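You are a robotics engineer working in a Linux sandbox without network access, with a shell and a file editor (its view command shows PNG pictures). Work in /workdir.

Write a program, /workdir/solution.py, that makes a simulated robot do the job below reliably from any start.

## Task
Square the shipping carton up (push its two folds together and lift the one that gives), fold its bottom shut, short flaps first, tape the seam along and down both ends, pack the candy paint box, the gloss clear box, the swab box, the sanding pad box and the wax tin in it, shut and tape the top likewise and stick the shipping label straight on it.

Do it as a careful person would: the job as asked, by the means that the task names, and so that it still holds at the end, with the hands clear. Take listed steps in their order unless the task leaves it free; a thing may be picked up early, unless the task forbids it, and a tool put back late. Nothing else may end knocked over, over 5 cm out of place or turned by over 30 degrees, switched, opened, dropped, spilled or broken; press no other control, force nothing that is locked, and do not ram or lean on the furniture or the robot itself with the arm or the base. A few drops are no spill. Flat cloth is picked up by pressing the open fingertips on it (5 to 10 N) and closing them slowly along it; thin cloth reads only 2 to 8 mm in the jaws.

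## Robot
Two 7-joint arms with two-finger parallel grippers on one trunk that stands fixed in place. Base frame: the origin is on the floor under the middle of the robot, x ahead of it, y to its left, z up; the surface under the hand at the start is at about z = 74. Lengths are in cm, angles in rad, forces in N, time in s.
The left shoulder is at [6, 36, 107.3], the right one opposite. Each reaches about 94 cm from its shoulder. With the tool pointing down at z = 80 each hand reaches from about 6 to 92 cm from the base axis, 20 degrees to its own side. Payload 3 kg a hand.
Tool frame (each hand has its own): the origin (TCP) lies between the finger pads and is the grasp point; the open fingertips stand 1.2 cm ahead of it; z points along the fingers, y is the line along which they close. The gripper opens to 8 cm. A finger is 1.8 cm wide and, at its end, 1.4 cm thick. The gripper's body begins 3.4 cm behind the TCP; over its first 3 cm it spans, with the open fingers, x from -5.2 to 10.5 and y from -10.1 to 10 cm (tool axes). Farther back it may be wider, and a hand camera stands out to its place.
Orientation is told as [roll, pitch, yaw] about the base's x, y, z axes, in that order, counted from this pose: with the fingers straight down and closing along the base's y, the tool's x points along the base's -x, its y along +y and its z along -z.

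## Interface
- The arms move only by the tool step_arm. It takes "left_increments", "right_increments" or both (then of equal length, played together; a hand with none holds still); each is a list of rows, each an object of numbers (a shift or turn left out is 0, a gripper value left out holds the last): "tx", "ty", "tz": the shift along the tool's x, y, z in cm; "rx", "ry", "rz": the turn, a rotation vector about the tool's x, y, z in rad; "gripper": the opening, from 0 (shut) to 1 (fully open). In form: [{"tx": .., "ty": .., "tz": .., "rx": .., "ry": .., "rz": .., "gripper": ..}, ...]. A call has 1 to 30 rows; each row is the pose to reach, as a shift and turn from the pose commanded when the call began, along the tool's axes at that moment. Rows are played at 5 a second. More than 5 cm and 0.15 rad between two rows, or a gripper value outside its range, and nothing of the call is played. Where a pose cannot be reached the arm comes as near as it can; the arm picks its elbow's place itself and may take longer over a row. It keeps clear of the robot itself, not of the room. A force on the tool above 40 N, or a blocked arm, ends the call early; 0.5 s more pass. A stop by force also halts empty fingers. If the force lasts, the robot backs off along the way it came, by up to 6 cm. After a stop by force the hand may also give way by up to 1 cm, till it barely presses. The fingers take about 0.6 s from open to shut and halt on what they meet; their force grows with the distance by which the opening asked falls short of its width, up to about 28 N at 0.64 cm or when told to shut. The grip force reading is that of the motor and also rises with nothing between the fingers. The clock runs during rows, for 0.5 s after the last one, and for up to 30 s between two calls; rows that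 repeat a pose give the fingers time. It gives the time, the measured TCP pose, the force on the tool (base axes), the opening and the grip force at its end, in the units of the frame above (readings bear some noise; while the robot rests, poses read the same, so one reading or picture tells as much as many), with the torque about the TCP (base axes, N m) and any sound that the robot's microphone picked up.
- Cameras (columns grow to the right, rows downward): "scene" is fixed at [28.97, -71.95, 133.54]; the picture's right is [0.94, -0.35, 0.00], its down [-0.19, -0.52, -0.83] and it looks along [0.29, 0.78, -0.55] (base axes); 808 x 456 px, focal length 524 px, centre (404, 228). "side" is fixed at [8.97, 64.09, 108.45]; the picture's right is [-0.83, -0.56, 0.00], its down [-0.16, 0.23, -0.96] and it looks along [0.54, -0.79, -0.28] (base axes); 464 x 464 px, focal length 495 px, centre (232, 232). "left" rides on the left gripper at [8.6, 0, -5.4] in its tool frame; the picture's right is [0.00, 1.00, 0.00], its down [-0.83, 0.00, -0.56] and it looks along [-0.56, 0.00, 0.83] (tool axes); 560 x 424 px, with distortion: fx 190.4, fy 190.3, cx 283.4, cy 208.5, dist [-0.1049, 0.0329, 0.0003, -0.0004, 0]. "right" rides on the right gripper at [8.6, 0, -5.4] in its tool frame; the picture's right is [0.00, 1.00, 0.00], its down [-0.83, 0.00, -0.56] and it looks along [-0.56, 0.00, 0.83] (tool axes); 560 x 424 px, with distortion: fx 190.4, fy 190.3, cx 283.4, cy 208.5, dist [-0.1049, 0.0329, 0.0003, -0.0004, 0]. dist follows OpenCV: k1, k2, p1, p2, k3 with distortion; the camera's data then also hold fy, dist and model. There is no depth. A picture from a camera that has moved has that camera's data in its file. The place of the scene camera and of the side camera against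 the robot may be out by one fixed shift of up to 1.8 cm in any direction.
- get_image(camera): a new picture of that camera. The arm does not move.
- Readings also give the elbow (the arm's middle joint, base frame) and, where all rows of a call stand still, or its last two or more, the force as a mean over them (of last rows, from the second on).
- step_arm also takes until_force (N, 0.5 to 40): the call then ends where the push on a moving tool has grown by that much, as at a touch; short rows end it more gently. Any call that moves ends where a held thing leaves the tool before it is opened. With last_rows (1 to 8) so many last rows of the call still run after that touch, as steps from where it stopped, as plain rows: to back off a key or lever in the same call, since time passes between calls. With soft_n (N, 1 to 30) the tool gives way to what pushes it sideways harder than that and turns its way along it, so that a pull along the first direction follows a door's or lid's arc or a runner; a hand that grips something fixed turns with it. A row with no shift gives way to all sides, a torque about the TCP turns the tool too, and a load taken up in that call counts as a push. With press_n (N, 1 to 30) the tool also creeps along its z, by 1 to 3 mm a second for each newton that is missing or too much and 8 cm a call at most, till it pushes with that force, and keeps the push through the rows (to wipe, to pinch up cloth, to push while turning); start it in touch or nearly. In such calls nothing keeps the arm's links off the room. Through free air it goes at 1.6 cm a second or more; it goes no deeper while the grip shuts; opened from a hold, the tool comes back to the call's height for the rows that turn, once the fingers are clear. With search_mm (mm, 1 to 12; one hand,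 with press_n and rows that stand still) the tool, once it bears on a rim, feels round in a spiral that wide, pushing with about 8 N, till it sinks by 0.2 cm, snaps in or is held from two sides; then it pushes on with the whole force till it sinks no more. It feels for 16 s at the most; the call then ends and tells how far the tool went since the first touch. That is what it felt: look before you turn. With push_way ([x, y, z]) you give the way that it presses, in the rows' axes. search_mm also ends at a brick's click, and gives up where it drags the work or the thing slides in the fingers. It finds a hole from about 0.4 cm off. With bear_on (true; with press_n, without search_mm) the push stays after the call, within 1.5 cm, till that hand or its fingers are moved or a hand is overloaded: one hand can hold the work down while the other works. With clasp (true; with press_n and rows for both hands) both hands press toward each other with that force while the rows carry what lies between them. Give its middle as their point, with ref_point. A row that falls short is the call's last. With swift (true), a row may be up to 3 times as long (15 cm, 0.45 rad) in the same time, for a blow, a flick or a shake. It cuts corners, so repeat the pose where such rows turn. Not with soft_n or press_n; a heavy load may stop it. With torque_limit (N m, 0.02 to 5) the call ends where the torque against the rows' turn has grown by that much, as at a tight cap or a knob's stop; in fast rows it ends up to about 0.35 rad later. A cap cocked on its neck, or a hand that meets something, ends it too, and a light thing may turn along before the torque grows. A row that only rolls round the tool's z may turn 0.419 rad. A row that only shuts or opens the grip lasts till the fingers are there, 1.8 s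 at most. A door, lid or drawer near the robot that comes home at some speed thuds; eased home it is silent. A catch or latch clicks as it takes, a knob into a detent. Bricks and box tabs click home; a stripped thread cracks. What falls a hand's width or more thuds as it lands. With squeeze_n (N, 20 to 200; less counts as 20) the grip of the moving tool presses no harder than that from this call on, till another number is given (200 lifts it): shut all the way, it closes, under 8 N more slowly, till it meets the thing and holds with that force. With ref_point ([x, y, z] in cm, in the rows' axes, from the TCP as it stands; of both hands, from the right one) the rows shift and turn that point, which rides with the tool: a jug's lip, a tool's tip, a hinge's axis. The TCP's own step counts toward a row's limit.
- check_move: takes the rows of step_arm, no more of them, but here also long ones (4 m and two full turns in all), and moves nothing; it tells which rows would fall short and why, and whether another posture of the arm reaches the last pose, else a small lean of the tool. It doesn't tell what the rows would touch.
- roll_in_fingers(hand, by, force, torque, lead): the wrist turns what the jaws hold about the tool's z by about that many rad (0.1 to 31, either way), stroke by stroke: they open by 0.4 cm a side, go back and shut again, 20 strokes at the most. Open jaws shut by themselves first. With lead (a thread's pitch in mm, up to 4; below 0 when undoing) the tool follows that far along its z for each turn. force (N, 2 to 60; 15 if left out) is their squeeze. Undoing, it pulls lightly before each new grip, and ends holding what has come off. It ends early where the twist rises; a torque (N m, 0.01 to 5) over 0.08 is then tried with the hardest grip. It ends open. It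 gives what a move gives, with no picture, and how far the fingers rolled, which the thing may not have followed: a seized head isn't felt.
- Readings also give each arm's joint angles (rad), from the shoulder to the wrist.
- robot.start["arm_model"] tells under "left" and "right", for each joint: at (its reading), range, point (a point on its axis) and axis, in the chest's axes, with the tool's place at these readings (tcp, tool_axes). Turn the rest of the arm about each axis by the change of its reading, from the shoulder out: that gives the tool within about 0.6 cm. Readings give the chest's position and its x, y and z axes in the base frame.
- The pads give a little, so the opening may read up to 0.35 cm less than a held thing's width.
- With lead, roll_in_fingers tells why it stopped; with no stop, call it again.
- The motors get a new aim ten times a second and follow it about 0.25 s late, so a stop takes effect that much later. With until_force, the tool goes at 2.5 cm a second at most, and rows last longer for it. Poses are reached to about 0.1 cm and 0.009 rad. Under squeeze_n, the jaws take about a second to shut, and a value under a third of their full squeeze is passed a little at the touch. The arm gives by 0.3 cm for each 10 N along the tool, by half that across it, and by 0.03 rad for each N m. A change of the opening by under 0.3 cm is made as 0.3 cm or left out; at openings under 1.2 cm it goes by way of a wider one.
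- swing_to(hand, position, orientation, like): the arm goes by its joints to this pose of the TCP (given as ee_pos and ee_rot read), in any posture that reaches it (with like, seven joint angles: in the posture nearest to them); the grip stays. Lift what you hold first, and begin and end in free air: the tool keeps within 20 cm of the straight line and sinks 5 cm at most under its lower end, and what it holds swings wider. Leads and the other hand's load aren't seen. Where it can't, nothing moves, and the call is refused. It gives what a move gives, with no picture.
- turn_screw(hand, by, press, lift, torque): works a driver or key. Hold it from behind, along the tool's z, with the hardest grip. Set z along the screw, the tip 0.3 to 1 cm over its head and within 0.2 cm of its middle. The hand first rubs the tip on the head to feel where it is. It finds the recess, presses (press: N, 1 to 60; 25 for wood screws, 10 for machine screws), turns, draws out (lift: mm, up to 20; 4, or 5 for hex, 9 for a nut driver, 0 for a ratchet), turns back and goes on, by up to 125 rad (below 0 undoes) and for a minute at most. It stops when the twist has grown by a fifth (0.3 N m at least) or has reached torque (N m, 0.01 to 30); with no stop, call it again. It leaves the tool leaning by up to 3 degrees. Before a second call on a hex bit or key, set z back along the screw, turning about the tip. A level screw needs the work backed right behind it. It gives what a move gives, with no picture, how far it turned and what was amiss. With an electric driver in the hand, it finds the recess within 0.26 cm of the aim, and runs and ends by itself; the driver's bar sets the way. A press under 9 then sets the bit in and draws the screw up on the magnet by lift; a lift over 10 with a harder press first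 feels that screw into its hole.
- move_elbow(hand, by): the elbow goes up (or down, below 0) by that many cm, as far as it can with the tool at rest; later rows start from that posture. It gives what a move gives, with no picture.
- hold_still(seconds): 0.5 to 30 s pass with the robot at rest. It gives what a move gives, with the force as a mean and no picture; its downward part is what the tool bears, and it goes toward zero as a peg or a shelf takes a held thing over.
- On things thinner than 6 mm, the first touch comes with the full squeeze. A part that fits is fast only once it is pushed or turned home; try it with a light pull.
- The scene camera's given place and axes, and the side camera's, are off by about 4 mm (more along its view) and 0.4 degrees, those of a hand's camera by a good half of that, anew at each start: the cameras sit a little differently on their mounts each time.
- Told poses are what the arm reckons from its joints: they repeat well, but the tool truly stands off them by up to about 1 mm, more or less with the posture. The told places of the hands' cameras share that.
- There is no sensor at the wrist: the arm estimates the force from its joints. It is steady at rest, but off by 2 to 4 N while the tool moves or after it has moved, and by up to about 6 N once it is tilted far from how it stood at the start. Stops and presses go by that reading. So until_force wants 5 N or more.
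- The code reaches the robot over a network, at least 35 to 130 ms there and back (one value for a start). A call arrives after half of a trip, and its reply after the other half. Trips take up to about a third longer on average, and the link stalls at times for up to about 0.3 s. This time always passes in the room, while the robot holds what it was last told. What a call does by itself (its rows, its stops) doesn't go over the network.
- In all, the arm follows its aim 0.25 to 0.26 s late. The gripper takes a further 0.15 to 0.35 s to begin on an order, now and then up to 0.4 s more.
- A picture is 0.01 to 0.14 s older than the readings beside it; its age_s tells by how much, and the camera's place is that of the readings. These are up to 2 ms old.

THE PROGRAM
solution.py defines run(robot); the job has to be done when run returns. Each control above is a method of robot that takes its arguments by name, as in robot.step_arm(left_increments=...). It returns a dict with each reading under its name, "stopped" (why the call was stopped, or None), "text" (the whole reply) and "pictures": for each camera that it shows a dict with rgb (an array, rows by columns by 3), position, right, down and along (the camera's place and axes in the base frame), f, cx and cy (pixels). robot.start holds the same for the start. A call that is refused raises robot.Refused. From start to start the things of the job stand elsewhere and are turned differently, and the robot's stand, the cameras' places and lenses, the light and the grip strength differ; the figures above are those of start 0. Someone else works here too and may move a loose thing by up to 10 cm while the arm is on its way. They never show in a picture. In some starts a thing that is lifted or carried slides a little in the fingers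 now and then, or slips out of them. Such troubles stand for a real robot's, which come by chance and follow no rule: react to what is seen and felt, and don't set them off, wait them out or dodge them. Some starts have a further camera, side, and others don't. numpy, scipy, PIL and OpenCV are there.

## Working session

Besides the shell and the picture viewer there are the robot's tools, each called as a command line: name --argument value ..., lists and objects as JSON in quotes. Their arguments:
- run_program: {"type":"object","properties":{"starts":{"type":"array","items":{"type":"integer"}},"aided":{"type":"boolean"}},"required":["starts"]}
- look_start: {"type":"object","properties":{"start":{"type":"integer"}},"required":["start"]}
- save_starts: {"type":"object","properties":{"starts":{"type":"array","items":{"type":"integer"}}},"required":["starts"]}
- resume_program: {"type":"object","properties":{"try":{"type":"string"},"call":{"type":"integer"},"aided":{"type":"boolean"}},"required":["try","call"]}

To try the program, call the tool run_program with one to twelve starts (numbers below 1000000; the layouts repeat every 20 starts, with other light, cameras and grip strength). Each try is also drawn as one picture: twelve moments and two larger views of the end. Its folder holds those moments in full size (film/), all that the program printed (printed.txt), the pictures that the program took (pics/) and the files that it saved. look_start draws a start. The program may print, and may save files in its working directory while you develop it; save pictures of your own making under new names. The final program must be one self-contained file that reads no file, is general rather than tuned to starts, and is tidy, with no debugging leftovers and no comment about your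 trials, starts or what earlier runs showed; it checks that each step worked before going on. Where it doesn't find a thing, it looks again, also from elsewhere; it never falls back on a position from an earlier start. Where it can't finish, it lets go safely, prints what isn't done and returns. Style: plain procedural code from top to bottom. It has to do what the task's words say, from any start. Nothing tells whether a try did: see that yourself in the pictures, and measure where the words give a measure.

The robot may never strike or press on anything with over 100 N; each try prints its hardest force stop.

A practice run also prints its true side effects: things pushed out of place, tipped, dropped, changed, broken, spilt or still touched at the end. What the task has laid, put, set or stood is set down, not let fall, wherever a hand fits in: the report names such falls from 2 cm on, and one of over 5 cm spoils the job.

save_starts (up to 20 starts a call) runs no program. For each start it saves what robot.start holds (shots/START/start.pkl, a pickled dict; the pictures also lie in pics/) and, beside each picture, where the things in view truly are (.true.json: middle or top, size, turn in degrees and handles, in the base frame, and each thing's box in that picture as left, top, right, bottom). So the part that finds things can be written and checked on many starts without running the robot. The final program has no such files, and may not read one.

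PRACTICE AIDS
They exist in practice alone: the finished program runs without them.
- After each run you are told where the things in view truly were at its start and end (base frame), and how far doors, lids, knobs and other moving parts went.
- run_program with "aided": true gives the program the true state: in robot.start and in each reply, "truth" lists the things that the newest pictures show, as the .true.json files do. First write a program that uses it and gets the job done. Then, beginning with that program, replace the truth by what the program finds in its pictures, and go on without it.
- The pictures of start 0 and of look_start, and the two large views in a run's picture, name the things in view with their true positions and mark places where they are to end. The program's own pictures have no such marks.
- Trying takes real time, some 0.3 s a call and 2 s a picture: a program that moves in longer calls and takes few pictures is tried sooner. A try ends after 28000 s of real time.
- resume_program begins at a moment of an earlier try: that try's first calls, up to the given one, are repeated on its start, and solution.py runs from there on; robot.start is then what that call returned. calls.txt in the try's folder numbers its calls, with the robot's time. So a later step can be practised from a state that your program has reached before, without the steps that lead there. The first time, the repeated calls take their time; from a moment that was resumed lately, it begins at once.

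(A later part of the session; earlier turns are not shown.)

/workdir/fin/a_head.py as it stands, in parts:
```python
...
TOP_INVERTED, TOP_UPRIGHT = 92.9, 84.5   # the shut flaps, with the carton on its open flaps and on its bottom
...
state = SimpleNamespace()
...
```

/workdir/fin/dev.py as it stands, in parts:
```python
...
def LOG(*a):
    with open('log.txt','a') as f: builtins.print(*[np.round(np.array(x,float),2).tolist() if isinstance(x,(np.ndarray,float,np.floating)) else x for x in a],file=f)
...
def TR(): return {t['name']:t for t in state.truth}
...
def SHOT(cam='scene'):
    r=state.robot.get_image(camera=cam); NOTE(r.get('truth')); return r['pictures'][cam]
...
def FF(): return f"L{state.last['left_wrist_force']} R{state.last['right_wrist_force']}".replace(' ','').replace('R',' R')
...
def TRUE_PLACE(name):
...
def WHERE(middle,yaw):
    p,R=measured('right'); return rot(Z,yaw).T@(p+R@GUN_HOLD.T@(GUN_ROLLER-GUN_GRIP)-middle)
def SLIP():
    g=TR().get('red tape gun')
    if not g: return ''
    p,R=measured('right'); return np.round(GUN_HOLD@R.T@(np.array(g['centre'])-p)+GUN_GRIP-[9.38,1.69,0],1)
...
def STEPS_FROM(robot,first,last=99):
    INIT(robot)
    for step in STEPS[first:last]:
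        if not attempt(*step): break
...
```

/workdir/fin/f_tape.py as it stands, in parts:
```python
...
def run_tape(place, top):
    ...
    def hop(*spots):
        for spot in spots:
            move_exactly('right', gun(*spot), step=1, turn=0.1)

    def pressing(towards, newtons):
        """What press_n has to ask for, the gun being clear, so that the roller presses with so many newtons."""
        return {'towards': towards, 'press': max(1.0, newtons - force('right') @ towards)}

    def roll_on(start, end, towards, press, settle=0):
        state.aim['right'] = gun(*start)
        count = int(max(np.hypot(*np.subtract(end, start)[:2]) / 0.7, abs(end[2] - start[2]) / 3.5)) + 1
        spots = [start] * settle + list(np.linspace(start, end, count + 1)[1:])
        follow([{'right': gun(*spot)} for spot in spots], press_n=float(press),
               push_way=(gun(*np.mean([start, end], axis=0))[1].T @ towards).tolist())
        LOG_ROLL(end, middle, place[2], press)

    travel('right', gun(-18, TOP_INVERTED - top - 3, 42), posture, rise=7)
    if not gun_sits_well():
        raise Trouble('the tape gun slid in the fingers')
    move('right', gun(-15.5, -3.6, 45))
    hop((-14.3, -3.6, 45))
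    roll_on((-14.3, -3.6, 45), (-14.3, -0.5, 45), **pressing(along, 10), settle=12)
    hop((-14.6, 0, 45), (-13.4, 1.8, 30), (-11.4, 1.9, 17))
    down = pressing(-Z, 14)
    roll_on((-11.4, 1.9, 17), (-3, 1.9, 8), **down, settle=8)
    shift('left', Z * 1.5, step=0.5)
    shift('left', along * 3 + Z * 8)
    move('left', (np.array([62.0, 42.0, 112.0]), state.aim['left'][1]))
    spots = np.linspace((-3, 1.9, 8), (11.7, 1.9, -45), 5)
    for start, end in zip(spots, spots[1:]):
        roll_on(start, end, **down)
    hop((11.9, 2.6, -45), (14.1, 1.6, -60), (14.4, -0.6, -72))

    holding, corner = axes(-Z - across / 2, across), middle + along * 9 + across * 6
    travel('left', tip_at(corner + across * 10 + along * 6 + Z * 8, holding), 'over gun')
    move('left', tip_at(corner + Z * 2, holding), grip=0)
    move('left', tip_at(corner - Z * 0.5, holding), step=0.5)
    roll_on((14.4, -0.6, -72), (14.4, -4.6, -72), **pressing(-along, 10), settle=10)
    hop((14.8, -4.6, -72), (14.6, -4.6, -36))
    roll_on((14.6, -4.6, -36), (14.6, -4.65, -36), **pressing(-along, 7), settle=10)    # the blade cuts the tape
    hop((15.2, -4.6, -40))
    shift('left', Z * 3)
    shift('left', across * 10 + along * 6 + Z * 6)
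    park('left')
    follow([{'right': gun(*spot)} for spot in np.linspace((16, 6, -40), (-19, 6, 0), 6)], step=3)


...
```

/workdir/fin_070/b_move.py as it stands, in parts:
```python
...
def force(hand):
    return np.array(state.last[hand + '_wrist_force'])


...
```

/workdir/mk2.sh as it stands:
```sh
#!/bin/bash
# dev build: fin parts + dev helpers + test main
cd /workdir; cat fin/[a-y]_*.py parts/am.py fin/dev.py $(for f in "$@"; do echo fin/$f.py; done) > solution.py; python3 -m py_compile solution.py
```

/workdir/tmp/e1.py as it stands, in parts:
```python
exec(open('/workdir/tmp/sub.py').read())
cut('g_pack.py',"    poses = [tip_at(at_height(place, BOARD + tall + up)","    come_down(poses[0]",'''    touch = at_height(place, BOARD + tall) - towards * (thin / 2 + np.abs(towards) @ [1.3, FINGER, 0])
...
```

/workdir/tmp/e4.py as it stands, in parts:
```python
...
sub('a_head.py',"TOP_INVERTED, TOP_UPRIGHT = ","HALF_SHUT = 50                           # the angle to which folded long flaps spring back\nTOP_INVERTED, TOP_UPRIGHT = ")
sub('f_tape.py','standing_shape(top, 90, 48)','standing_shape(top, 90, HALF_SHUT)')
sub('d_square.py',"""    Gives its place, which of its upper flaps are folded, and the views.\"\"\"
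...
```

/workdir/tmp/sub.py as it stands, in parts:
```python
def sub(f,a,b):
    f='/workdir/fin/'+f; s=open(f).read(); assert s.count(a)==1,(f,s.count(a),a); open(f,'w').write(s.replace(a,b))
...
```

View /workdir/tmp/o.png

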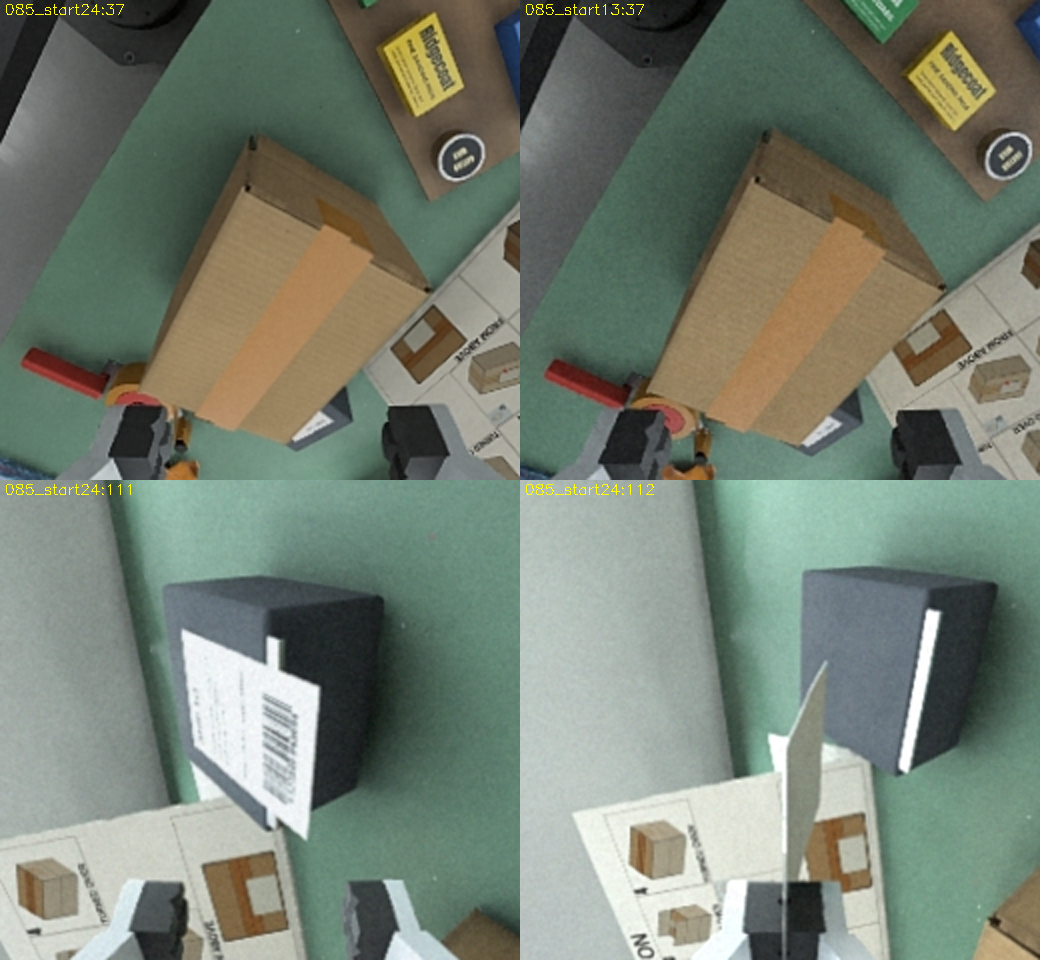

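```bash
cd /workdir; for r in 085_start13 085_start33 084_start19; do echo $r; grep "^ roll\|shot 3" runs/$r/log.txt | cut -c1-110; done; grep -l "passed its limit" runs/0[7-8]*/log.txt | while read f; do echo $f $(awk '/^## /{s=$2" "$3" "$4} /^!! .*passed its limit/{print s}' $f); done
```

```text
085_start13
 roll [0.2, -11.8, -0.9] 10.7 [-0.0, -5.0, -5.0]  [-0.3, 0.6, -0.1] q2:0.33
 roll [-0.0, -2.6, 1.1] 9.4 [1.0, -0.0, 9.0]  [0.2, -0.2, 0.0] q4:0.37
 roll [0.0, 1.0, 1.3] 9.4 [1.0, 1.0, 16.0]  [0.2, -0.1, 0.0] q4:0.44
 roll [-0.0, 4.3, 1.3] 9.4 [-0.0, -0.0, 6.0]  [0.0, 0.1, -0.0] q7:0.57
 roll [-0.1, 8.0, 1.2] 9.4 [0.0, -1.0, 1.0]  [0.0, 0.0, 0.0] q7:0.67
 roll [0.0, 11.5, 1.2] 9.4 [0.0, 1.0, 2.0]  [0.1, 0.0, -0.0] q3:0.79
 roll [0.0, 12.5, -4.6] 11.9 [1.0, 7.0, -3.0]  [0.1, -0.3, 0.1] q3:0.59
 roll [0.1, 13.1, -4.7] 7.5 [1.0, 4.0, -2.0] snap [0.1, -0.1, 0.0] q7:0.63
 roll [0.1, -11.9, -0.9] 9.2 [1.0, -3.0, -3.0]  [-0.4, 0.4, -0.2] q2:0.23
 roll [0.0, -2.6, 0.8] 9.4 [0.0, -2.0, 9.0]  [0.1, -0.2, -0.0] q4:0.30
 roll [0.1, 1.1, 0.9] 9.4 [0.0, -2.0, 16.0]  [0.0, -0.3, 0.0] q4:0.35
 roll [-0.0, 4.2, 0.9] 9.4 [1.0, -2.0, 7.0]  [-0.2, 0.1, -0.1] q7:0.44
 roll [-0.1, 7.9, 0.9] 9.4 [2.0, -1.0, 0.0]  [-0.3, 0.0, -0.1] q7:0.53
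 roll [0.0, 11.4, 0.9] 9.4 [1.0, -1.0, 2.0]  [-0.3, 0.1, -0.1] q7:0.68
shot 3 [-0.5, 11.4, 2.8] L[-0.6,-0.4,0.1] R[0.0,0.1,-4.6]  [50.8, -10.25, 10.0] bB=90 bT=90 fB=90 fT=90 lT=90 
 roll [0.0, 12.7, -4.6] 10.4 [3.0, 9.0, -3.0] snap,  [-0.2, -0.3, -0.1] q2:0.72
 roll [-0.1, 13.6, -4.7] 8.3 [2.0, 6.0, -3.0] snap [-0.3, -0.0, -0.2] q7:0.48
085_start33
 roll [0.0, -13.0, -1.0] 10.3 [2.0, -7.0, -6.0]  [-0.1, 0.2, -0.1] q2:0.39
 roll [0.1, -2.6, 1.2] 8.3 [3.0, -1.0, 9.0]  [-0.1, 0.0, -0.1] q4:0.39
 roll [0.1, 0.8, 1.2] 8.3 [2.0, -2.0, 10.0]  [-0.0, 0.0, -0.0] q4:0.46
 roll [0.0, 4.3, 1.1] 8.3 [3.0, -1.0, 7.0]  [-0.0, 0.1, -0.1] q7:0.56
 roll [-0.0, 7.9, 1.1] 8.3 [0.0, -1.0, 1.0]  [-0.1, 0.1, -0.1] q7:0.67
 roll [-0.1, 11.4, 1.0] 8.3 [1.0, 0.0, 0.0]  [-0.1, 0.1, -0.1] q3:0.76
 roll [-0.1, 12.9, -4.7] 9.5 [4.0, 7.0, -4.0]  [-0.0, 0.0, -0.0] q3:0.58
 roll [-0.1, 13.2, -4.8] 6.7 [4.0, 5.0, -4.0] snap [-0.0, 0.0, -0.1] q7:0.64
 roll [-0.0, -12.6, -1.0] 10.3 [1.0, -5.0, -7.0]  [-0.2, 0.3, -0.1] q2:0.26
 roll [0.2, -2.5, 1.2] 9.6 [2.0, -1.0, 12.0]  [-0.0, -0.0, -0.0] q4:0.31
 roll [0.3, 0.8, 1.2] 9.6 [3.0, -1.0, 14.0]  [-0.0, 0.0, -0.1] q4:0.37
 roll [0.3, 4.2, 1.1] 9.6 [2.0, -1.0, 7.0]  [-0.0, -0.0, -0.0] q7:0.43
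 roll [0.2, 7.9, 1.1] 9.6 [4.0, -0.0, 4.0]  [-0.1, 0.0, -0.0] q7:0.52
 roll [0.2, 11.7, 1.1] 9.6 [1.0, -0.0, -2.0]  [-0.1, -0.0, -0.0] q7:0.68
shot 3 [-0.5, 11.9, 2.7] L[-2.1,4.4,-1.1] R[2.6,-1.1,-6.9]  [50.7, -9.95, 9.89] bT=90 fT=90 lT=90 rB=90 rT=90
 roll [0.0, 13.1, -4.7] 10.9 [-0.0, 11.0, -3.0]  [-0.0, -0.1, -0.1] q2:0.71
 roll [0.1, 13.5, -4.7] 7.5 [1.0, 4.0, -5.0] snap [-0.0, -0.1, 0.0] q7:0.48
084_start19
 roll [0.0, -13.4, -1.0] 9.4 [0.0, -6.0, -7.0]  [-0.6, 0.0, -0.1] q2:0.37
 roll [0.2, -2.6, 0.7] 9.5 [0.0, -0.0, 10.0]  [-0.6, 0.0, -0.2] q4:0.36
 roll [0.3, 0.9, 0.7] 9.5 [1.0, 0.0, 12.0]  [-0.5, 0.0, -0.2] q4:0.44
 roll [0.2, 4.0, 0.7] 9.5 [-0.0, 0.0, 8.0]  [-0.6, 0.1, -0.2] q7:0.55
 roll [0.0, 7.6, 0.7] 9.5 [0.0, 0.0, 2.0]  [-0.6, 0.1, -0.2] q7:0.66
 roll [0.1, 11.2, 0.7] 9.5 [0.0, 3.0, 1.0]  [-0.6, 0.0, -0.2] q3:0.80
 roll [0.0, 12.3, -4.7] 11.1 [0.0, 9.0, -4.0]  [-0.6, 0.0, -0.2] q3:0.61
 roll [0.1, 12.9, -4.7] 9.8 [0.0, 4.0, -6.0] snap [-0.6, 0.0, -0.2] q7:0.66
 roll [0.0, -13.1, -1.2] 9.7 [-0.0, -7.0, -8.0]  [-0.6, 0.1, 0.1] q2:0.23
 roll [0.0, -2.6, 0.6] 8.6 [2.0, -0.0, 8.0]  [-0.5, -0.0, 0.1] q4:0.29
 roll [0.1, 0.9, 0.6] 8.6 [1.0, -2.0, 13.0]  [-0.6, 0.0, 0.2] q4:0.36
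 roll [0.1, 4.1, 0.6] 8.6 [-1.0, -1.0, 6.0]  [-0.6, 0.0, 0.1] q7:0.44
 roll [-0.0, 7.7, 0.7] 8.6 [1.0, 1.0, 2.0]  [-0.6, 0.0, 0.2] q7:0.53
 roll [-0.1, 11.0, 0.7] 8.6 [0.0, 0.0, 2.0]  [-0.6, -0.0, 0.1] q7:0.70
shot 3 [-0.5, 12.0, 2.7] L[-0.4,-0.9,-1.9] R[0.4,2.1,-7.1]  [50.6, -9.65, 9.42] bT=90 fT=90 lT=90 rB=90 rT=90
 roll [-0.0, 12.7, -4.9] 12.5 [0.0, 10.0, -5.0]  [-0.6, -0.0, 0.1] q2:0.69
 roll [0.1, 13.4, -4.6] 8.2 [1.0, 3.0, -4.0]  [-0.6, -0.0, 0.1] q7:0.50
runs/070_start1/log.txt tape the top stick the label stick the label stick the label stick the label stick the label stick the label
runs/070_start4/log.txt stick the label
runs/076_start13/log.txt
runs/077_start11/log.txt square the carton square the carton square the carton square the carton square the carton square the carton
runs/077_start18/log.txt square the carton
runs/078_start11/log.txt
runs/085_start24/log.txt stick the label
```

```bash
cd /workdir; python3 - <<'E'
exec(open('/workdir/tmp/sub.py').read())
sub('f_tape.py',"""        return {'towards': towards, 'press': max(1.0, newtons - force('right') @ towards)}
""","""        return towards, max(1.0, newtons - force('right') @ towards)
""")
sub('f_tape.py',"**pressing(along, 10), settle=12)","*pressing(along, 10), settle=12)")
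sub('f_tape.py',"""    down = pressing(-Z, 14)
    roll_on((-11.4, 1.9, 17), (-3, 1.9, 8), **down, settle=8)""","""    down, press = pressing(-Z, 14)
    roll_on((-11.4, 1.9, 17), (-3, 1.9, 8), down, press, settle=8)""")
sub('f_tape.py',"""(11.7, 1.9, -45), 5)
    for start, end in zip(spots, spots[1:]):
        roll_on(start, end, **down)
    hop((11.9, 2.6, -45)""","""(11.5, 1.9, -45), 5)
    for start, end, bias in zip(spots, spots[1:], (-1, 2, 6, 6)):    # the force reads high while the wrist turns
        roll_on(start, end, down, press + bias)
    hop((11.7, 2.6, -45)""")
sub('f_tape.py',"**pressing(-along, 10), settle=10)","*pressing(-along, 10), settle=10)")
sub('f_tape.py',"**pressing(-along, 7), settle=10)","*pressing(-along, 9), settle=10)")
E
./mk2.sh t2; cat fin/g_pack.py fin/i_run.py
```

```text
# ---------------------------------------------------------------- packing

def board_views(target, higher):
    return [look_from('left', view_pose(target, -X, 10, 100 + higher))]


def come_down(hover, roll):
    """Bring the left hand to a pose over the board, from the side if it is close to the carton's flaps."""
    beside = shifted(hover, Y * max(0.0, 15 - hover[0][1]))
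    travel('left', shifted(beside, Z * 14), 'down', roll=roll)
    move('left', beside)


def tip_good_over(good, place, tall):
    """Push one of the goods that stands on an edge over, towards the middle of the board and a little upward."""
    thin, towards = good.size[2], rot(Z, place[2]) @ Y
    towards *= np.copysign(1, (GOODS_AREA - place) @ towards)
    touch = at_height(place, BOARD + tall) - towards * (thin / 2 + np.abs(towards) @ [1.3, FINGER, 0])
    poses = [tip_at(touch + towards * way + Z * up, axes(-Z, Y))
             for way, up in ((-1.8, 2), (-1.8, -1.9), (-0.4, -1.9), (0.45 * thin, -0.4), (thin, 0.1), (thin + 1.3, 0))]
    come_down(poses[0], -90)
    set_grip('left', 0)
    follow([{'left': pose} for pose in poses], step=0.8, until_force=10, may_stop=True)


def make_room(good, place, views):
    """Take one of the goods where the fingers fit between it and the others, and set it down on the board clear of them."""
    length, width, height = good.size
    others = [(other, match(views, other.colour, good_shape(other, BOARD), GOODS_AREA, 24, 90)[0])
              for other in GOODS[GOODS.index(good) + 1:]]

    def freest(places, half_x, half_y, favourite):
        """The place nearest to a favourite one at which a rectangle stays clear of the others, and the room it has."""
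        points = placed(np.mgrid[-half_x:half_x:9j, -half_y:half_y:9j, 0:1].reshape(3, -1).T, places)
        room = np.full(len(places), 0.7)
        for other, at in others:
            gaps = np.abs((points - at_height(at, 0)) @ rot(Z, at[2])) - np.divide(other.size, 2)
            room = np.minimum(room, gaps[..., :2].max(axis=2).min(axis=1))
        best = np.argmax(room - 0.03 * np.linalg.norm(places - favourite, axis=1))
        return places[best], max(0.0, room[best])

    def taking(place, z):
        frame = rot(Z, place[2])
        return tip_at(at_height(place, z) + frame @ X * way, frame @ DOWN)

    place[2] = (place[2] + 90) % 180 - 90 if length > width else -80
    forward, middle = rot(Z, place[2]) @ X, GOODS_AREA + Z * np.clip(place[2], -20, 20)
    ways = np.linspace(-1, 1, 17) * (length / 2 - FINGER) * (length > width)
    grasp, play = freest(place + np.outer(ways, forward), FINGER, width / 2 + 1.9, place)
    spot = freest(middle + np.mgrid[-9:10, -3:6, 0:1].reshape(3, -1).T, length / 2, width / 2 + 2.6, middle)[0]
    way, wide = (grasp - place) @ forward, width + 1 + 2 * play
    LOG('room', place, way, play, spot)
    come_down(taking(place, BOARD + 8), place[2])
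    move('left', taking(place, BOARD + 8), grip=wide)
    place = match([look('left')], good.colour, good_shape(good, BOARD), place, 3, 20 * (length > width), 0.5)[0]
    follow([{'left': taking(place, z)} for z in (BOARD + 8, TABLE + 0.3)], step=0.8, until_force=6, may_stop=True)
    shift('left', Z * 0.4)
    set_grip('left', 0)
    LOG('fetched', place, measured('left')[0], opening('left'))
    follow([{'left': taking(stop, BOARD + 7)} for stop in (place, spot)], step=1.5, may_stop=True)
    move('left', taking(spot, BOARD + 0.3), step=0.5, until_force=6, may_stop=True)
    set_grip('left', wide)


def tidy_good(good):
    """See that one of the goods lies flat on the board, with room for the fingers."""
    def close_views(target, higher):
        return [look_from('left', view_pose(target, side, 12, 92 + higher), roll=roll) for side, roll in ((-X, 0), (Y, -90))]

    looks = {tall: (good.colour, faces) for tall, faces in fallen_shapes(good).items()}
    place, _, views = find('the ' + good.name, board_views, looks, GOODS_AREA, 24, 90, 0.3)
    place, tall, _ = find('the ' + good.name, close_views, looks, place, 4, 90, 0.3, step=0.6)
    if tall == good.size[2]:
        make_room(good, place, views)
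    else:
        tip_good_over(good, place, tall)


def is_packed(good, carton):
    """Look into the carton from above it for one of the goods."""
    way, over, base = good.stowed[:3]
    length, width, _ = good.size
    aim = at_height(carton, 0) + rot(Z, carton[2]) @ [over, way, 0] + Z * carton[2]
    place, quality = match([look('left')], good.colour, good_shape(good, FLOOR + max(base, 0)), aim, 4, 30 * (length > width))
    LOG_FIT(good.name, 'packed', {'packed': (place, quality)})
    return quality > 0.25


def pack(good):
    """Take one of the goods from above and set it down at its place in the carton."""
    length, width, height = good.size
    way, over, base, hand_over, tilt, pitch = good.stowed
    side = 1 if over >= 0 else -1
    off_centre, depth = hand_over - over, min(0.9, height - 1.7)
    name, shape, turns = 'the ' + good.name, good_shape(good, BOARD), length > width

    def taking(place, above=0.0):
        forward = rot(Z, place[2]) @ X
        return (at_height(place, BOARD + height - depth + above) + forward * off_centre,
                axes(-Z, -side * forward) @ rot(Y, -pitch))

    def setting(share, above):
        across, along, _ = rot(Z, carton[2]).T
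        lean = rot(across, tilt * share)
        foot = (at_height(carton, FLOOR + base + above + width / 2 * abs(sin(tilt * share)))
                + along * way * share + across * (over + (side * 2.65 - hand_over) * (1 - share)))
        return (foot + lean @ (across * off_centre + Z * (height - depth)),
                lean @ axes(-Z, -side * across) @ rot(Y, -pitch * share))

    def aloft(pose):
        return at_height(pose[0], 99), pose[1]

    def check_hold():
        LOG('hold', opening('left'))
        if not width - 0.55 < opening('left') < width + 0.15:
            raise Trouble(name + ' is not in the fingers')

    def grip():
        place = find(name, board_views, {'good': (good.colour, shape)}, GOODS_AREA, 24, 90 * turns, 0.4)[0]
        lowest = -90 if side > 0 else -30                # the wrist's range
        place[2] = (place[2] - lowest) % 180 + lowest if turns else carton[2] - 90
        come_down(taking(place, 6), place[2] + 90 * (side - 1))
        place = close_in(name, 'left', lambda place: taking(place, 6), good.colour, shape, place, 45 * turns, width + 2.4)
        move('left', taking(place), step=1.5, until_force=10)
        if not near(match([look('left')], good.colour, shape, place, 3, 20 * turns, 0.5)[0], place, 0.8, 6):
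            raise Trouble(name + ' is not between the fingers')
        set_grip('left', 0)
        check_hold()
        return place

    carton = find_standing(TOP_UPRIGHT)[0]
    try:
        place = grip()
    except Trouble:
        set_grip('left', width + 2.4)
        back_off('left')
        tidy_good(good)
        raise
    try:
        shift('left', Z * 3, step=1.5)
        move('left', aloft(taking(place)))
        move('left', aloft(setting(0, 0)))
        check_carton(['left'], standing_shape(TOP_UPRIGHT, 0, 0), carton)
        check_hold()
        move('left', setting(0, 7.5 - base / 2), step=2, until_force=10)
    except Trouble:
        if opening('left') > width - 0.55:
            follow([{'left': aloft(pose)} for pose in (state.aim['left'], taking(place))])
            move('left', taking(place), step=1.5, until_force=8, may_stop=True)
        set_grip('left', width + 2.4)
        raise
    follow([{'left': setting(1, above)} for above in (4.2 - base / 2, 0.5, 0.05)], step=0.8, until_force=8, may_stop=True)
    LOG('set', measured('left')[0] - setting(1, 0)[0], FF())
    set_grip('left', width + 0.5)
    shift('left', -state.aim['left'][1][:, 2] * 2.5, step=1)
    move('left', setting(0, 7.5 - base / 2), step=2)
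    move('left', aloft(setting(0, 0)))
    if not is_packed(good, carton):
        raise Trouble(name + ' is not in the carton')


# ---------------------------------------------------------------- the job

STEPS = [('square the carton up', square_up),
         ('stand it on its top flaps', stand_up),
         ('fold the bottom shut', fold_flaps, TOP_INVERTED),
         ('tape the bottom', tape_seam, TOP_INVERTED),
         ('turn the carton over', turn_over),
         *[('pack the ' + good.name, pack, good) for good in GOODS],
         ('fold the top shut', fold_flaps, TOP_UPRIGHT),
         ('tape the top', tape_seam, TOP_UPRIGHT),
         ('stick the label on', stick_label)]


def attempt(name, step, *arguments):
    """Run a step, and after trouble clear the hands and run it again. True if it worked."""
    for _ in range(8):
        try:
            LOG_STEP(name)
            step(*arguments)
            return True
        except (Trouble, state.robot.Refused) as trouble:
            print(f'Trouble while trying to {name}: {trouble}')
            LOG_TROUBLE(trouble)
        try:
            for hand in HANDS:
                back_off(hand)
            for hand in HANDS:
                park(hand)
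        except Trouble as trouble:
            print(f'Trouble while clearing the hands: {trouble}')
    return False


def run(robot):
    state.robot, state.last, state.arms = robot, robot.start, robot.start['arm_model']
    state.aim = {hand: measured(hand) for hand in HANDS}
    state.grey = {hand: grey_of(robot.start['pictures'][hand]) for hand in HANDS}
    state.bias = np.zeros(3)
    for done, step in enumerate(STEPS):
        if not attempt(*step):
            print('Not done: ' + '; '.join(name for name, *_ in STEPS[done:]) + '.')
            return
    print('The carton is packed, taped and labelled.')
```

run_program --starts '[13,24]' --aided true

```text
start 13: the program ran to its end; ended at 1372 s after 683 calls; force stops 0; side effects: none; picture: runs/086_start13/film.png
truly, at the start (base frame, cm): shipping carton middle [48.1, -6.5, 74.2], turned -90.0 degrees; candy paint box middle [40.6, 25.0, 76.7], turned 0.0 degrees; shipping carton inside top [43.6, -6.5, 82.8], turned -90.0 degrees; gloss clear box middle [56.6, 25.0, 76.7], turned 0.0 degrees; swab box middle [39.1, 15.0, 75.9], turned 0.0 degrees; sanding pad box middle [50.4, 15.0, 76.3], turned 0.0 degrees; wax tin middle [60.8, 15.0, 76.1], turned -90.0 degrees; shipping label middle [69.0, -28.0, 81.5], turned -90.0 degrees; shipping carton back wall middle [48.1, -23.5, 75.2], turned to 178.0 degrees (shut 90.0, open 0.0); shipping carton back top flap middle [57.5, -23.5, 75.2], turned to 0.0 degrees (shut 90.0, open 0.0); shipping carton front top flap middle [57.5, -6.5, 74.2], turned to 0.0 degrees (shut 90.0, open 0.0); shipping carton left wall middle [48.1, -3.0, 74.9], turned to 2.0 degrees (shut 90.0, open 0.0); shipping carton left top flap middle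 [57.1, -3.0, 74.9], turned to 0.0 degrees (shut 90.0, open 0.0); shipping carton back bottom flap middle [38.7, -23.5, 75.2], turned to 0.0 degrees (shut 90.0, open 0.0); shipping carton front bottom flap middle [38.7, -6.5, 74.2], turned to 0.0 degrees (shut 90.0, open 0.0); shipping carton left bottom flap middle [39.1, -3.0, 74.9], turned to 0.0 degrees (shut 90.0, open 0.0)
truly, at the end (base frame, cm): shipping carton middle [58.8, -5.5, 79.2], turned -91.0 degrees; shipping label middle [46.1, -7.8, 84.6], turned 0.0 degrees; shipping carton right top flap middle [49.8, -13.5, 83.9], turned to 89.8 degrees (shut 90.0, open 0.0); shipping carton left top flap middle [50.4, 2.3, 83.9], turned to 89.7 degrees (shut 90.0, open 0.0); shipping carton back top flap middle [45.7, -5.7, 84.3], turned to 89.9 degrees (shut 90.0, open 0.0); shipping carton front top flap middle [54.5, -5.4, 84.3], turned to 89.7 degrees (shut 90.0, open 0.0); shipping carton right wall middle [49.8, -17.8, 79.2], turned to 88.2 degrees (shut 90.0, open 0.0); shipping carton left wall middle [50.4, 6.6, 79.2], turned to 88.2 degrees (shut 90.0, open 0.0); shipping carton back wall middle [41.4, -5.7, 79.2], turned to 91.8 degrees (shut 90.0, open 0.0); shipping carton back bottom flap middle [45.7, -5.7, 74.2], turned to 90.0 degrees (shut 90.0, open 0.0); goods board middle [49.6, 19.5, 74.4], turned -90.0 degrees; shipping carton front bottom flap middle [54.5, -5.4, 74.2], turned to 90.0 degrees (shut 90.0, open 0.0)
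truly, parts that move: shipping carton back wall turns from 90 (shut) to 0 (open) degrees: 178 at the start, 45 to 178 on the way, 91.8 at the end; shipping carton back top flap turns from 90 (shut) to 0 (open) degrees: 0 at the start, 0 to 90.3 on the way, 89.9 at the end; shipping carton front top flap turns from 90 (shut) to 0 (open) degrees: 0 at the start, 0 to 90.3 on the way, 89.7 at the end; shipping carton left wall turns from 90 (shut) to 0 (open) degrees: 2 at the start, 2 to 135 on the way, 88.2 at the end; shipping carton left top flap turns from 90 (shut) to 0 (open) degrees: 0 at the start, 0 to 147.5 on the way, 89.7 at the end; shipping carton back bottom flap turns from 90 (shut) to 0 (open) degrees: 0 at the start, 0 to 90.3 on the way, 90 at the end; shipping carton front bottom flap turns from 90 (shut) to 0 (open) degrees: 0 at the start, 0 to 90.3 on the way, 90 at the end; shipping carton left bottom flap turns from 90 (shut) to 0 (open) degrees: 0 at the start, 0 to 149.3 on the way, 89.7 at the end
The carton is packed, taped and labelled.

start 24: the program ran to its end; ended at 1421 s after 722 calls; force stops 0; side effects: none; picture: runs/086_start24/film.png
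truly, at the start (base frame, cm): shipping carton middle [45.7, -8.4, 74.2], turned -78.0 degrees; candy paint box middle [41.4, 27.1, 76.7], turned -14.0 degrees; shipping carton inside top [41.3, -9.3, 82.8], turned -78.0 degrees; gloss clear box middle [56.9, 23.3, 76.7], turned -14.0 degrees; swab box middle [37.6, 17.8, 75.9], turned -14.0 degrees; sanding pad box middle [48.5, 15.1, 76.3], turned -14.0 degrees; wax tin middle [58.6, 12.6, 76.1], turned -104.0 degrees; shipping label middle [69.7, -26.8, 81.5], turned -96.0 degrees; shipping carton back wall middle [49.1, -25.0, 75.2], turned to 178.0 degrees (shut 90.0, open 0.0); shipping carton back bottom flap middle [39.9, -26.9, 75.2], turned to 0.0 degrees (shut 90.0, open 0.0); shipping carton right wall middle [49.8, -28.5, 74.5], turned to 2.0 degrees (shut 90.0, open 0.0); goods board middle [48.8, 19.6, 74.4], turned -104.0 degrees; shipping carton back top flap middle [58.3, -23.1, 75.2], turned to 0.0 degrees (shut 90.0, open 0.0); shipping carton right bottom flap middle [41.0, -30.3, 74.5], turned to -0.0 degrees (shut 90.0, open 0.0); shipping carton right top flap middle [58.6, -26.7, 74.5], turned to -0.0 degrees (shut 90.0, open 0.0); shipping carton front bottom flap middle [36.5, -10.3, 74.2], turned to 0.0 degrees (shut 90.0, open 0.0)
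truly, at the end (base frame, cm): shipping carton middle [58.8, -5.4, 79.2], turned -90.0 degrees; shipping label middle [45.6, -8.2, 84.5], turned 0.0 degrees; shipping carton right top flap middle [50.0, -13.5, 83.9], turned to 89.9 degrees (shut 90.0, open 0.0); shipping carton left top flap middle [50.1, 2.3, 83.9], turned to 89.9 degrees (shut 90.0, open 0.0); shipping carton back top flap middle [45.7, -5.8, 84.3], turned to 90.1 degrees (shut 90.0, open 0.0); shipping carton front top flap middle [54.4, -5.4, 84.3], turned to 90.2 degrees (shut 90.0, open 0.0); shipping carton right wall middle [50.1, -17.8, 79.2], turned to 89.0 degrees (shut 90.0, open 0.0); shipping carton left wall middle [50.0, 6.6, 79.2], turned to 89.0 degrees (shut 90.0, open 0.0); shipping carton back wall middle [41.4, -5.8, 79.2], turned to 91.0 degrees (shut 90.0, open 0.0); shipping carton back bottom flap middle [45.7, -5.8, 74.2], turned to 90.0 degrees (shut 90.0, open 0.0); goods board middle [48.8, 19.6, 74.4], turned -104.0 degrees
truly, parts that move: shipping carton back wall turns from 90 (shut) to 0 (open) degrees: 178 at the start, 45 to 178 on the way, 91 at the end; shipping carton back bottom flap turns from 90 (shut) to 0 (open) degrees: 0 at the start, 0 to 90.3 on the way, 90 at the end; shipping carton right wall turns from 90 (shut) to 0 (open) degrees: 2 at the start, 2 to 135 on the way, 89 at the end; shipping carton back top flap turns from 90 (shut) to 0 (open) degrees: 0 at the start, -0.1 to 90.3 on the way, 90.1 at the end; shipping carton right bottom flap turns from 90 (shut) to 0 (open) degrees: -0 at the start, -0 to 148.3 on the way, 89.7 at the end; shipping carton right top flap turns from 90 (shut) to 0 (open) degrees: -0 at the start, -0.4 to 146.7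 on the way, 89.9 at the end; shipping carton front bottom flap turns from 90 (shut) to 0 (open) degrees: 0 at the start, 0 to 90.3 on the way, 90 at the end; shipping carton left wall turns from 90 (shut) to 0 (open) degrees: 2 at the start, 2 to 135 on the way, 89 at the end
Trouble while trying to tape the top: a swing ended early: stopped (right hand): the held thing left the tool; the commanded pose is now the measured one
The carton is packed, taped and labelled.
```

```bash
cd /workdir; for r in runs/086*; do echo $r; grep "^ roll\|shot 3\|EXC\|limit" $r/log.txt | cut -c1-100; grep -A1 "^hub" $r/log.txt >/dev/null; grep -B1 "^tape shows" $r/log.txt | grep " v" | cut -c1-60; done
```

```text
runs/086_start13
 roll [0.1, -12.0, -0.9] 11.3 [-1.0, -6.0, -3.0]  [-0.4, 0.5, -0.2] q2:0.34
 roll [0.0, -2.7, 1.0] 8.5 [1.0, -1.0, 9.0]  [0.0, -0.1, -0.1] q4:0.39
 roll [0.1, 0.8, 1.2] 7.5 [2.0, 1.0, 10.0]  [-0.0, 0.1, -0.2] q4:0.46
 roll [0.1, 4.1, 1.1] 10.5 [0.0, 0.0, 8.0]  [-0.1, 0.1, -0.1] q7:0.58
 roll [-0.0, 7.5, 1.0] 14.5 [-1.0, -1.0, 4.0]  [-0.1, 0.1, -0.2] q7:0.68
 roll [-0.1, 11.4, 0.9] 14.5 [1.0, 1.0, 1.0]  [-0.1, 0.1, -0.1] q3:0.80
 roll [-0.1, 12.6, -4.8] 10.0 [1.0, 6.0, -4.0]  [-0.1, -0.1, -0.0] q3:0.60
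 roll [-0.0, 12.7, -4.7] 10.7 [2.0, 4.0, -2.0] snap [0.1, -0.2, -0.0] q7:0.64
 roll [-0.0, -11.9, -0.9] 10.1 [-0.0, -4.0, -5.0]  [-0.5, 0.4, -0.3] q2:0.20
 roll [-0.1, -2.7, 1.0] 8.3 [0.0, -0.0, 5.0]  [-0.2, -0.0, -0.2] q4:0.30
 roll [0.0, 0.7, 1.1] 7.3 [2.0, -3.0, 13.0]  [-0.2, -0.0, -0.2] q4:0.35
 roll [-0.0, 4.2, 1.0] 10.3 [1.0, -1.0, 8.0]  [-0.3, 0.0, -0.2] q7:0.47
 roll [-0.2, 7.7, 0.9] 14.3 [0.0, -0.0, 3.0]  [-0.3, 0.1, -0.2] q7:0.55
 roll [-0.1, 11.3, 0.8] 14.3 [2.0, -1.0, 3.0]  [-0.3, 0.2, -0.1] q7:0.70
shot 3 [-0.3, 11.3, 2.7] L[-0.5,-1.3,1.3] R[1.3,-0.4,-4.5]  [50.95, -10.2, 9.0] bB=90 bT=90 fB=90 fT
 roll [-0.1, 12.8, -4.7] 11.0 [1.0, 8.0, -4.0] snap,  [-0.3, -0.2, -0.1] q2:0.70
 roll [-0.1, 12.9, -4.7] 8.6 [1.0, 4.0, -3.0] snap [-0.2, -0.2, -0.2] q7:0.48
 v38 the carton (90, 90) [51.7,-11.1,12.5] q .33 .39 .41 .45
 v40 the carton standing [51.7,-11.1,12.5] q .41 .38 err [-0
 v44 the carton standing [50.8,-9.9,9.1] q .43 .37 err [-0.2
 v106 the carton (90, 90) [50.9,-10.4,10.0] q .23 .26 .29 .4
runs/086_start24
 roll [0.1, -12.5, -1.0] 8.9 [-0.0, -7.0, -8.0]  [-0.8, 0.1, -0.1] q2:0.35
 roll [0.1, -2.6, 0.6] 8.2 [1.0, -2.0, 9.0]  [-0.7, 0.0, -0.1] q4:0.37
 roll [0.1, 0.7, 0.6] 7.2 [1.0, -3.0, 12.0]  [-0.6, -0.0, -0.1] q4:0.44
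 roll [0.1, 4.2, 0.6] 10.2 [0.0, 0.0, 8.0]  [-0.6, 0.0, -0.0] q7:0.55
 roll [0.1, 7.5, 0.7] 14.2 [-0.0, -1.0, 5.0]  [-0.6, -0.0, -0.1] q7:0.67
 roll [0.1, 11.3, 0.7] 14.2 [-0.0, -0.0, 1.0]  [-0.6, -0.1, -0.1] q3:0.78
 roll [-0.2, 12.7, -4.7] 10.6 [-0.0, 9.0, -3.0]  [-0.6, -0.1, -0.0] q3:0.59
 roll [0.0, 13.3, -4.7] 10.5 [0.0, 9.0, -4.0] snap [-0.5, -0.0, -0.1] q7:0.63
EXC swing:raise Trouble('a swing ended early: ' + state.last < travel:swing(hand, arm_pose(hand, joi
 roll [0.1, -12.8, -1.2] 8.2 [-1.0, -7.0, -6.0]  [-0.7, 0.1, -0.1] q2:0.27
 roll [0.1, -2.8, 0.7] 7.1 [0.0, -2.0, 8.0]  [-0.6, -0.0, -0.1] q4:0.30
 roll [0.1, 0.7, 0.7] 6.1 [-0.0, -2.0, 11.0]  [-0.5, 0.1, -0.1] q4:0.36
 roll [0.0, 4.0, 0.7] 9.1 [1.0, -1.0, 6.0]  [-0.5, 0.1, -0.1] q7:0.44
 roll [0.0, 7.5, 0.7] 13.1 [-1.0, -1.0, 3.0]  [-0.5, 0.1, -0.1] q7:0.53
 roll [-0.0, 11.1, 0.8] 13.1 [0.0, -1.0, 2.0]  [-0.6, 0.1, -0.0] q7:0.69
shot 3 [-0.5, 11.3, 2.7] L[-0.7,0.0,0.5] R[1.0,0.8,-6.3]  [50.8, -10.05, 11.0] bB=90 bT=90 fT=90 lT=
 roll [0.1, 13.2, -4.9] 9.9 [-1.0, 7.0, -4.0]  [-0.5, 0.0, -0.1] q2:0.71
 roll [0.0, 13.7, -4.6] 9.1 [-0.0, 7.0, -4.0] snap [-0.5, 0.1, -0.0] q7:0.48
 v38 the carton (90, 90) [51.2,-10.8,11.9] q .33 .37 .38 .45
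 v40 the carton standing [51.2,-10.8,12.0] q .39 .38 err [0.
 v44 the carton standing [51.2,-9.7,10.6] q .42 .37 err [0.2
 v114 the carton (90, 90) [51.1,-10.2,11.5] q .24 .26 .28 .3
```

```bash
cd /workdir; cat > fin/t2.py <<'E'
_follow=follow; N=[0]
def snapshot():
    N[0]+=1
    for cam in ('left','right','scene'): cv2.imwrite(f'{cam}_{N[0]:02d}.png',SHOT(cam)['rgb'][:,:,::-1])
    g=TR().get('red tape gun',{})
    LOG('shot',N[0],np.round(WHERE(np.array([51,-10,TOP_UPRIGHT]),10),1),FF(),state.heard,SLIP(),g.get('tilt'),g.get('foot_top_z'),TRUE_PLACE('carton')); state.heard=''
def follow(waypoints,**k):
    lines=[f.line for f in traceback.extract_stack() if f.name=='run_tape']
    if state.tag=='tapetop' and lines and lines[0].startswith('roll_on((14.4, -0.6'):
        snapshot()
        _follow(waypoints[:10],**k); snapshot()
        for w in waypoints[10:]:
            _follow([w,w],**k); snapshot()
        return True
    r=_follow(waypoints,**k)
    if state.tag=='tapetop' and lines and lines[0].startswith(('roll_on((14.6','hop((15.2')) : snapshot()
    return r
def main(robot): STEPS_FROM(robot,0,5); STEPS_FROM(robot,10,12)
E
./mk2.sh t2
```

```text
(no output)
```

run_program --starts '[13]' --aided true

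```text
start 13: the program ran to its end; ended at 928 s after 459 calls; force stops 0; side effects: none; picture: runs/087_start13/film.png
truly, at the start (base frame, cm): shipping carton middle [48.1, -6.5, 74.2], turned -90.0 degrees; candy paint box middle [40.6, 25.0, 76.7], turned 0.0 degrees; shipping carton inside top [43.6, -6.5, 82.8], turned -90.0 degrees; gloss clear box middle [56.6, 25.0, 76.7], turned 0.0 degrees; swab box middle [39.1, 15.0, 75.9], turned 0.0 degrees; sanding pad box middle [50.4, 15.0, 76.3], turned 0.0 degrees; wax tin middle [60.8, 15.0, 76.1], turned -90.0 degrees; shipping label middle [69.0, -28.0, 81.5], turned -90.0 degrees; shipping carton back wall middle [48.1, -23.5, 75.2], turned to 178.0 degrees (shut 90.0, open 0.0); shipping carton back top flap middle [57.5, -23.5, 75.2], turned to 0.0 degrees (shut 90.0, open 0.0); shipping carton front top flap middle [57.5, -6.5, 74.2], turned to 0.0 degrees (shut 90.0, open 0.0); shipping carton left wall middle [48.1, -3.0, 74.9], turned to 2.0 degrees (shut 90.0, open 0.0); shipping carton left top flap middle [57.1, -3.0, 74.9], turned to 0.0 degrees (shut 90.0, open 0.0); shipping carton back bottom flap middle [38.7, -23.5, 75.2], turned to 0.0 degrees (shut 90.0, open 0.0); shipping carton front bottom flap middle [38.7, -6.5, 74.2], turned to 0.0 degrees (shut 90.0, open 0.0); shipping carton left bottom flap middle [39.1, -3.0, 74.9], turned to 0.0 degrees (shut 90.0, open 0.0)
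truly, at the end (base frame, cm): shipping carton middle [60.6, -8.3, 79.2], turned -79.0 degrees; candy paint box middle [40.6, 25.0, 76.7], turned 0.0 degrees; shipping carton inside top [52.1, -9.9, 74.8], turned -79.0 degrees; gloss clear box middle [56.6, 25.0, 76.7], turned 0.0 degrees; swab box middle [39.1, 15.0, 75.9], turned 0.0 degrees; sanding pad box middle [50.4, 15.0, 76.3], turned 0.0 degrees; wax tin middle [60.8, 15.0, 76.1], turned -90.0 degrees; shipping label middle [69.0, -28.0, 81.5], turned -90.0 degrees; shipping carton right top flap middle [53.4, -17.9, 83.9], turned to 90.0 degrees (shut 90.0, open 0.0); shipping carton left top flap middle [50.8, -2.4, 83.9], turned to 90.1 degrees (shut 90.0, open 0.0); shipping carton back top flap middle [47.9, -11.3, 84.3], turned to 90.1 degrees (shut 90.0, open 0.0); shipping carton front top flap middle [56.3, -9.1, 84.3], turned to 90.3 degrees (shut 90.0, open 0.0); shipping carton left wall middle [49.9, 1.8, 79.2], turned to 87.7 degrees (shut 90.0, open 0.0); shipping carton right wall middle [54.3, -22.2, 79.2], turned to 87.7 degrees (shut 90.0, open 0.0); shipping carton back wall middle [43.6, -12.1, 79.2], turned to 92.3 degrees (shut 90.0, open 0.0); shipping carton right bottom flap middle [53.4, -17.9, 74.5], turned to 89.8 degrees (shut 90.0, open 0.0)
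truly, parts that move: shipping carton back wall turns from 90 (shut) to 0 (open) degrees: 178 at the start, 45 to 178 on the way, 92.3 at the end; shipping carton back top flap turns from 90 (shut) to 0 (open) degrees: 0 at the start, 0 to 90.3 on the way, 90.1 at the end; shipping carton front top flap turns from 90 (shut) to 0 (open) degrees: 0 at the start, 0 to 90.3 on the way, 90.3 at the end; shipping carton left wall turns from 90 (shut) to 0 (open) degrees: 2 at the start, 2 to 135 on the way, 87.7 at the end; shipping carton left top flap turns from 90 (shut) to 0 (open) degrees: 0 at the start, 0 to 147.9 on the way, 90.1 at the end; shipping carton back bottom flap turns from 90 (shut) to 0 (open) degrees: 0 at the start, 0 to 90.3 on the way, 90 at the end; shipping carton front bottom flap turns from 90 (shut) to 0 (open) degrees: 0 at the start, 0 to 90.3 on the way, 90 at the end; shipping carton left bottom flap turns from 90 (shut) to 0 (open) degrees: 0 at the start, 0 to 150.5 on the way, 89.8 at the end
```

```bash
cd /workdir; for r in runs/087*; do echo $r; grep "^shot\|EXC\|limit" $r/log.txt | cut -c1-170; done; python3 - <<'E'
import cv2,numpy as np,glob
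r=glob.glob('runs/087*')[0]
rows=[]
for cam in ('left','right'):
    rows.append(np.hstack([cv2.imread(f'{r}/{cam}_{n:02d}.png') for n in (2,6,8)]))
cv2.imwrite('tmp/o.png',np.vstack(rows))
E
```

```text
runs/087_start13
shot 1 [-0.6, 14.5, -0.6] L[-8.3,4.3,22.7] R[-0.2,2.3,-6.4]  [-0.2, 0.1, -0.2] 91 [82.6, 104.0] None
shot 2 [-0.7, 13.2, -0.8] L[-4.5,1.4,21.2] R[-0.9,7.5,-3.6] rip [-0.0, -0.0, -0.2] 91 [82.0, 104.2] None
shot 3 [-0.6, 13.0, -1.4] L[-2.7,0.4,19.7] R[0.6,8.3,-4.6]  [-0.1, -0.0, -0.1] 91 [81.2, 103.7] None
shot 4 [-0.6, 12.8, -2.2] L[-2.8,0.2,19.7] R[-0.8,7.0,-2.1] rip [-0.1, -0.1, -0.1] 91 [80.3, 103.2] None
shot 5 [-0.6, 12.5, -2.7] L[-2.2,-0.7,19.2] R[0.5,6.9,-2.4]  [-0.1, -0.2, -0.1] 91 [79.4, 102.7] None
shot 6 [-0.6, 12.4, -3.3] L[-1.8,-1.4,19.0] R[-2.2,8.6,-1.3] rip [-0.1, -0.2, -0.2] 91 [78.6, 102.2] None
shot 7 [-0.6, 12.2, -4.0] L[-1.4,-2.3,18.2] R[-2.8,9.2,-1.8]  [-0.0, -0.2, -0.2] 91 [77.9, 101.6] None
shot 8 [-0.7, 12.1, -4.7] L[-1.1,-2.8,18.0] R[-2.1,9.5,-0.6] snap, rip [-0.0, -0.2, -0.2] 91 [77.0, 101.0] None
shot 9 [-0.6, 12.9, -4.7] L[-1.1,-2.2,17.9] R[-0.2,5.3,-3.7] snap [-0.0, -0.1, -0.2] 91 [77.9, 110.6] None
shot 10 [-0.6, 13.1, -4.6] L[-1.4,-1.9,18.4] R[-0.6,3.0,-4.7]  [0.0, 0.0, -0.2] 91 [78.1, 109.9] None
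shot 11 [-0.7, 15.2, -4.6] L[-1.8,-1.8,18.8] R[-0.3,1.1,-3.5]  [-0.1, 0.0, -0.2] 91 [78.1, 109.9] None
```

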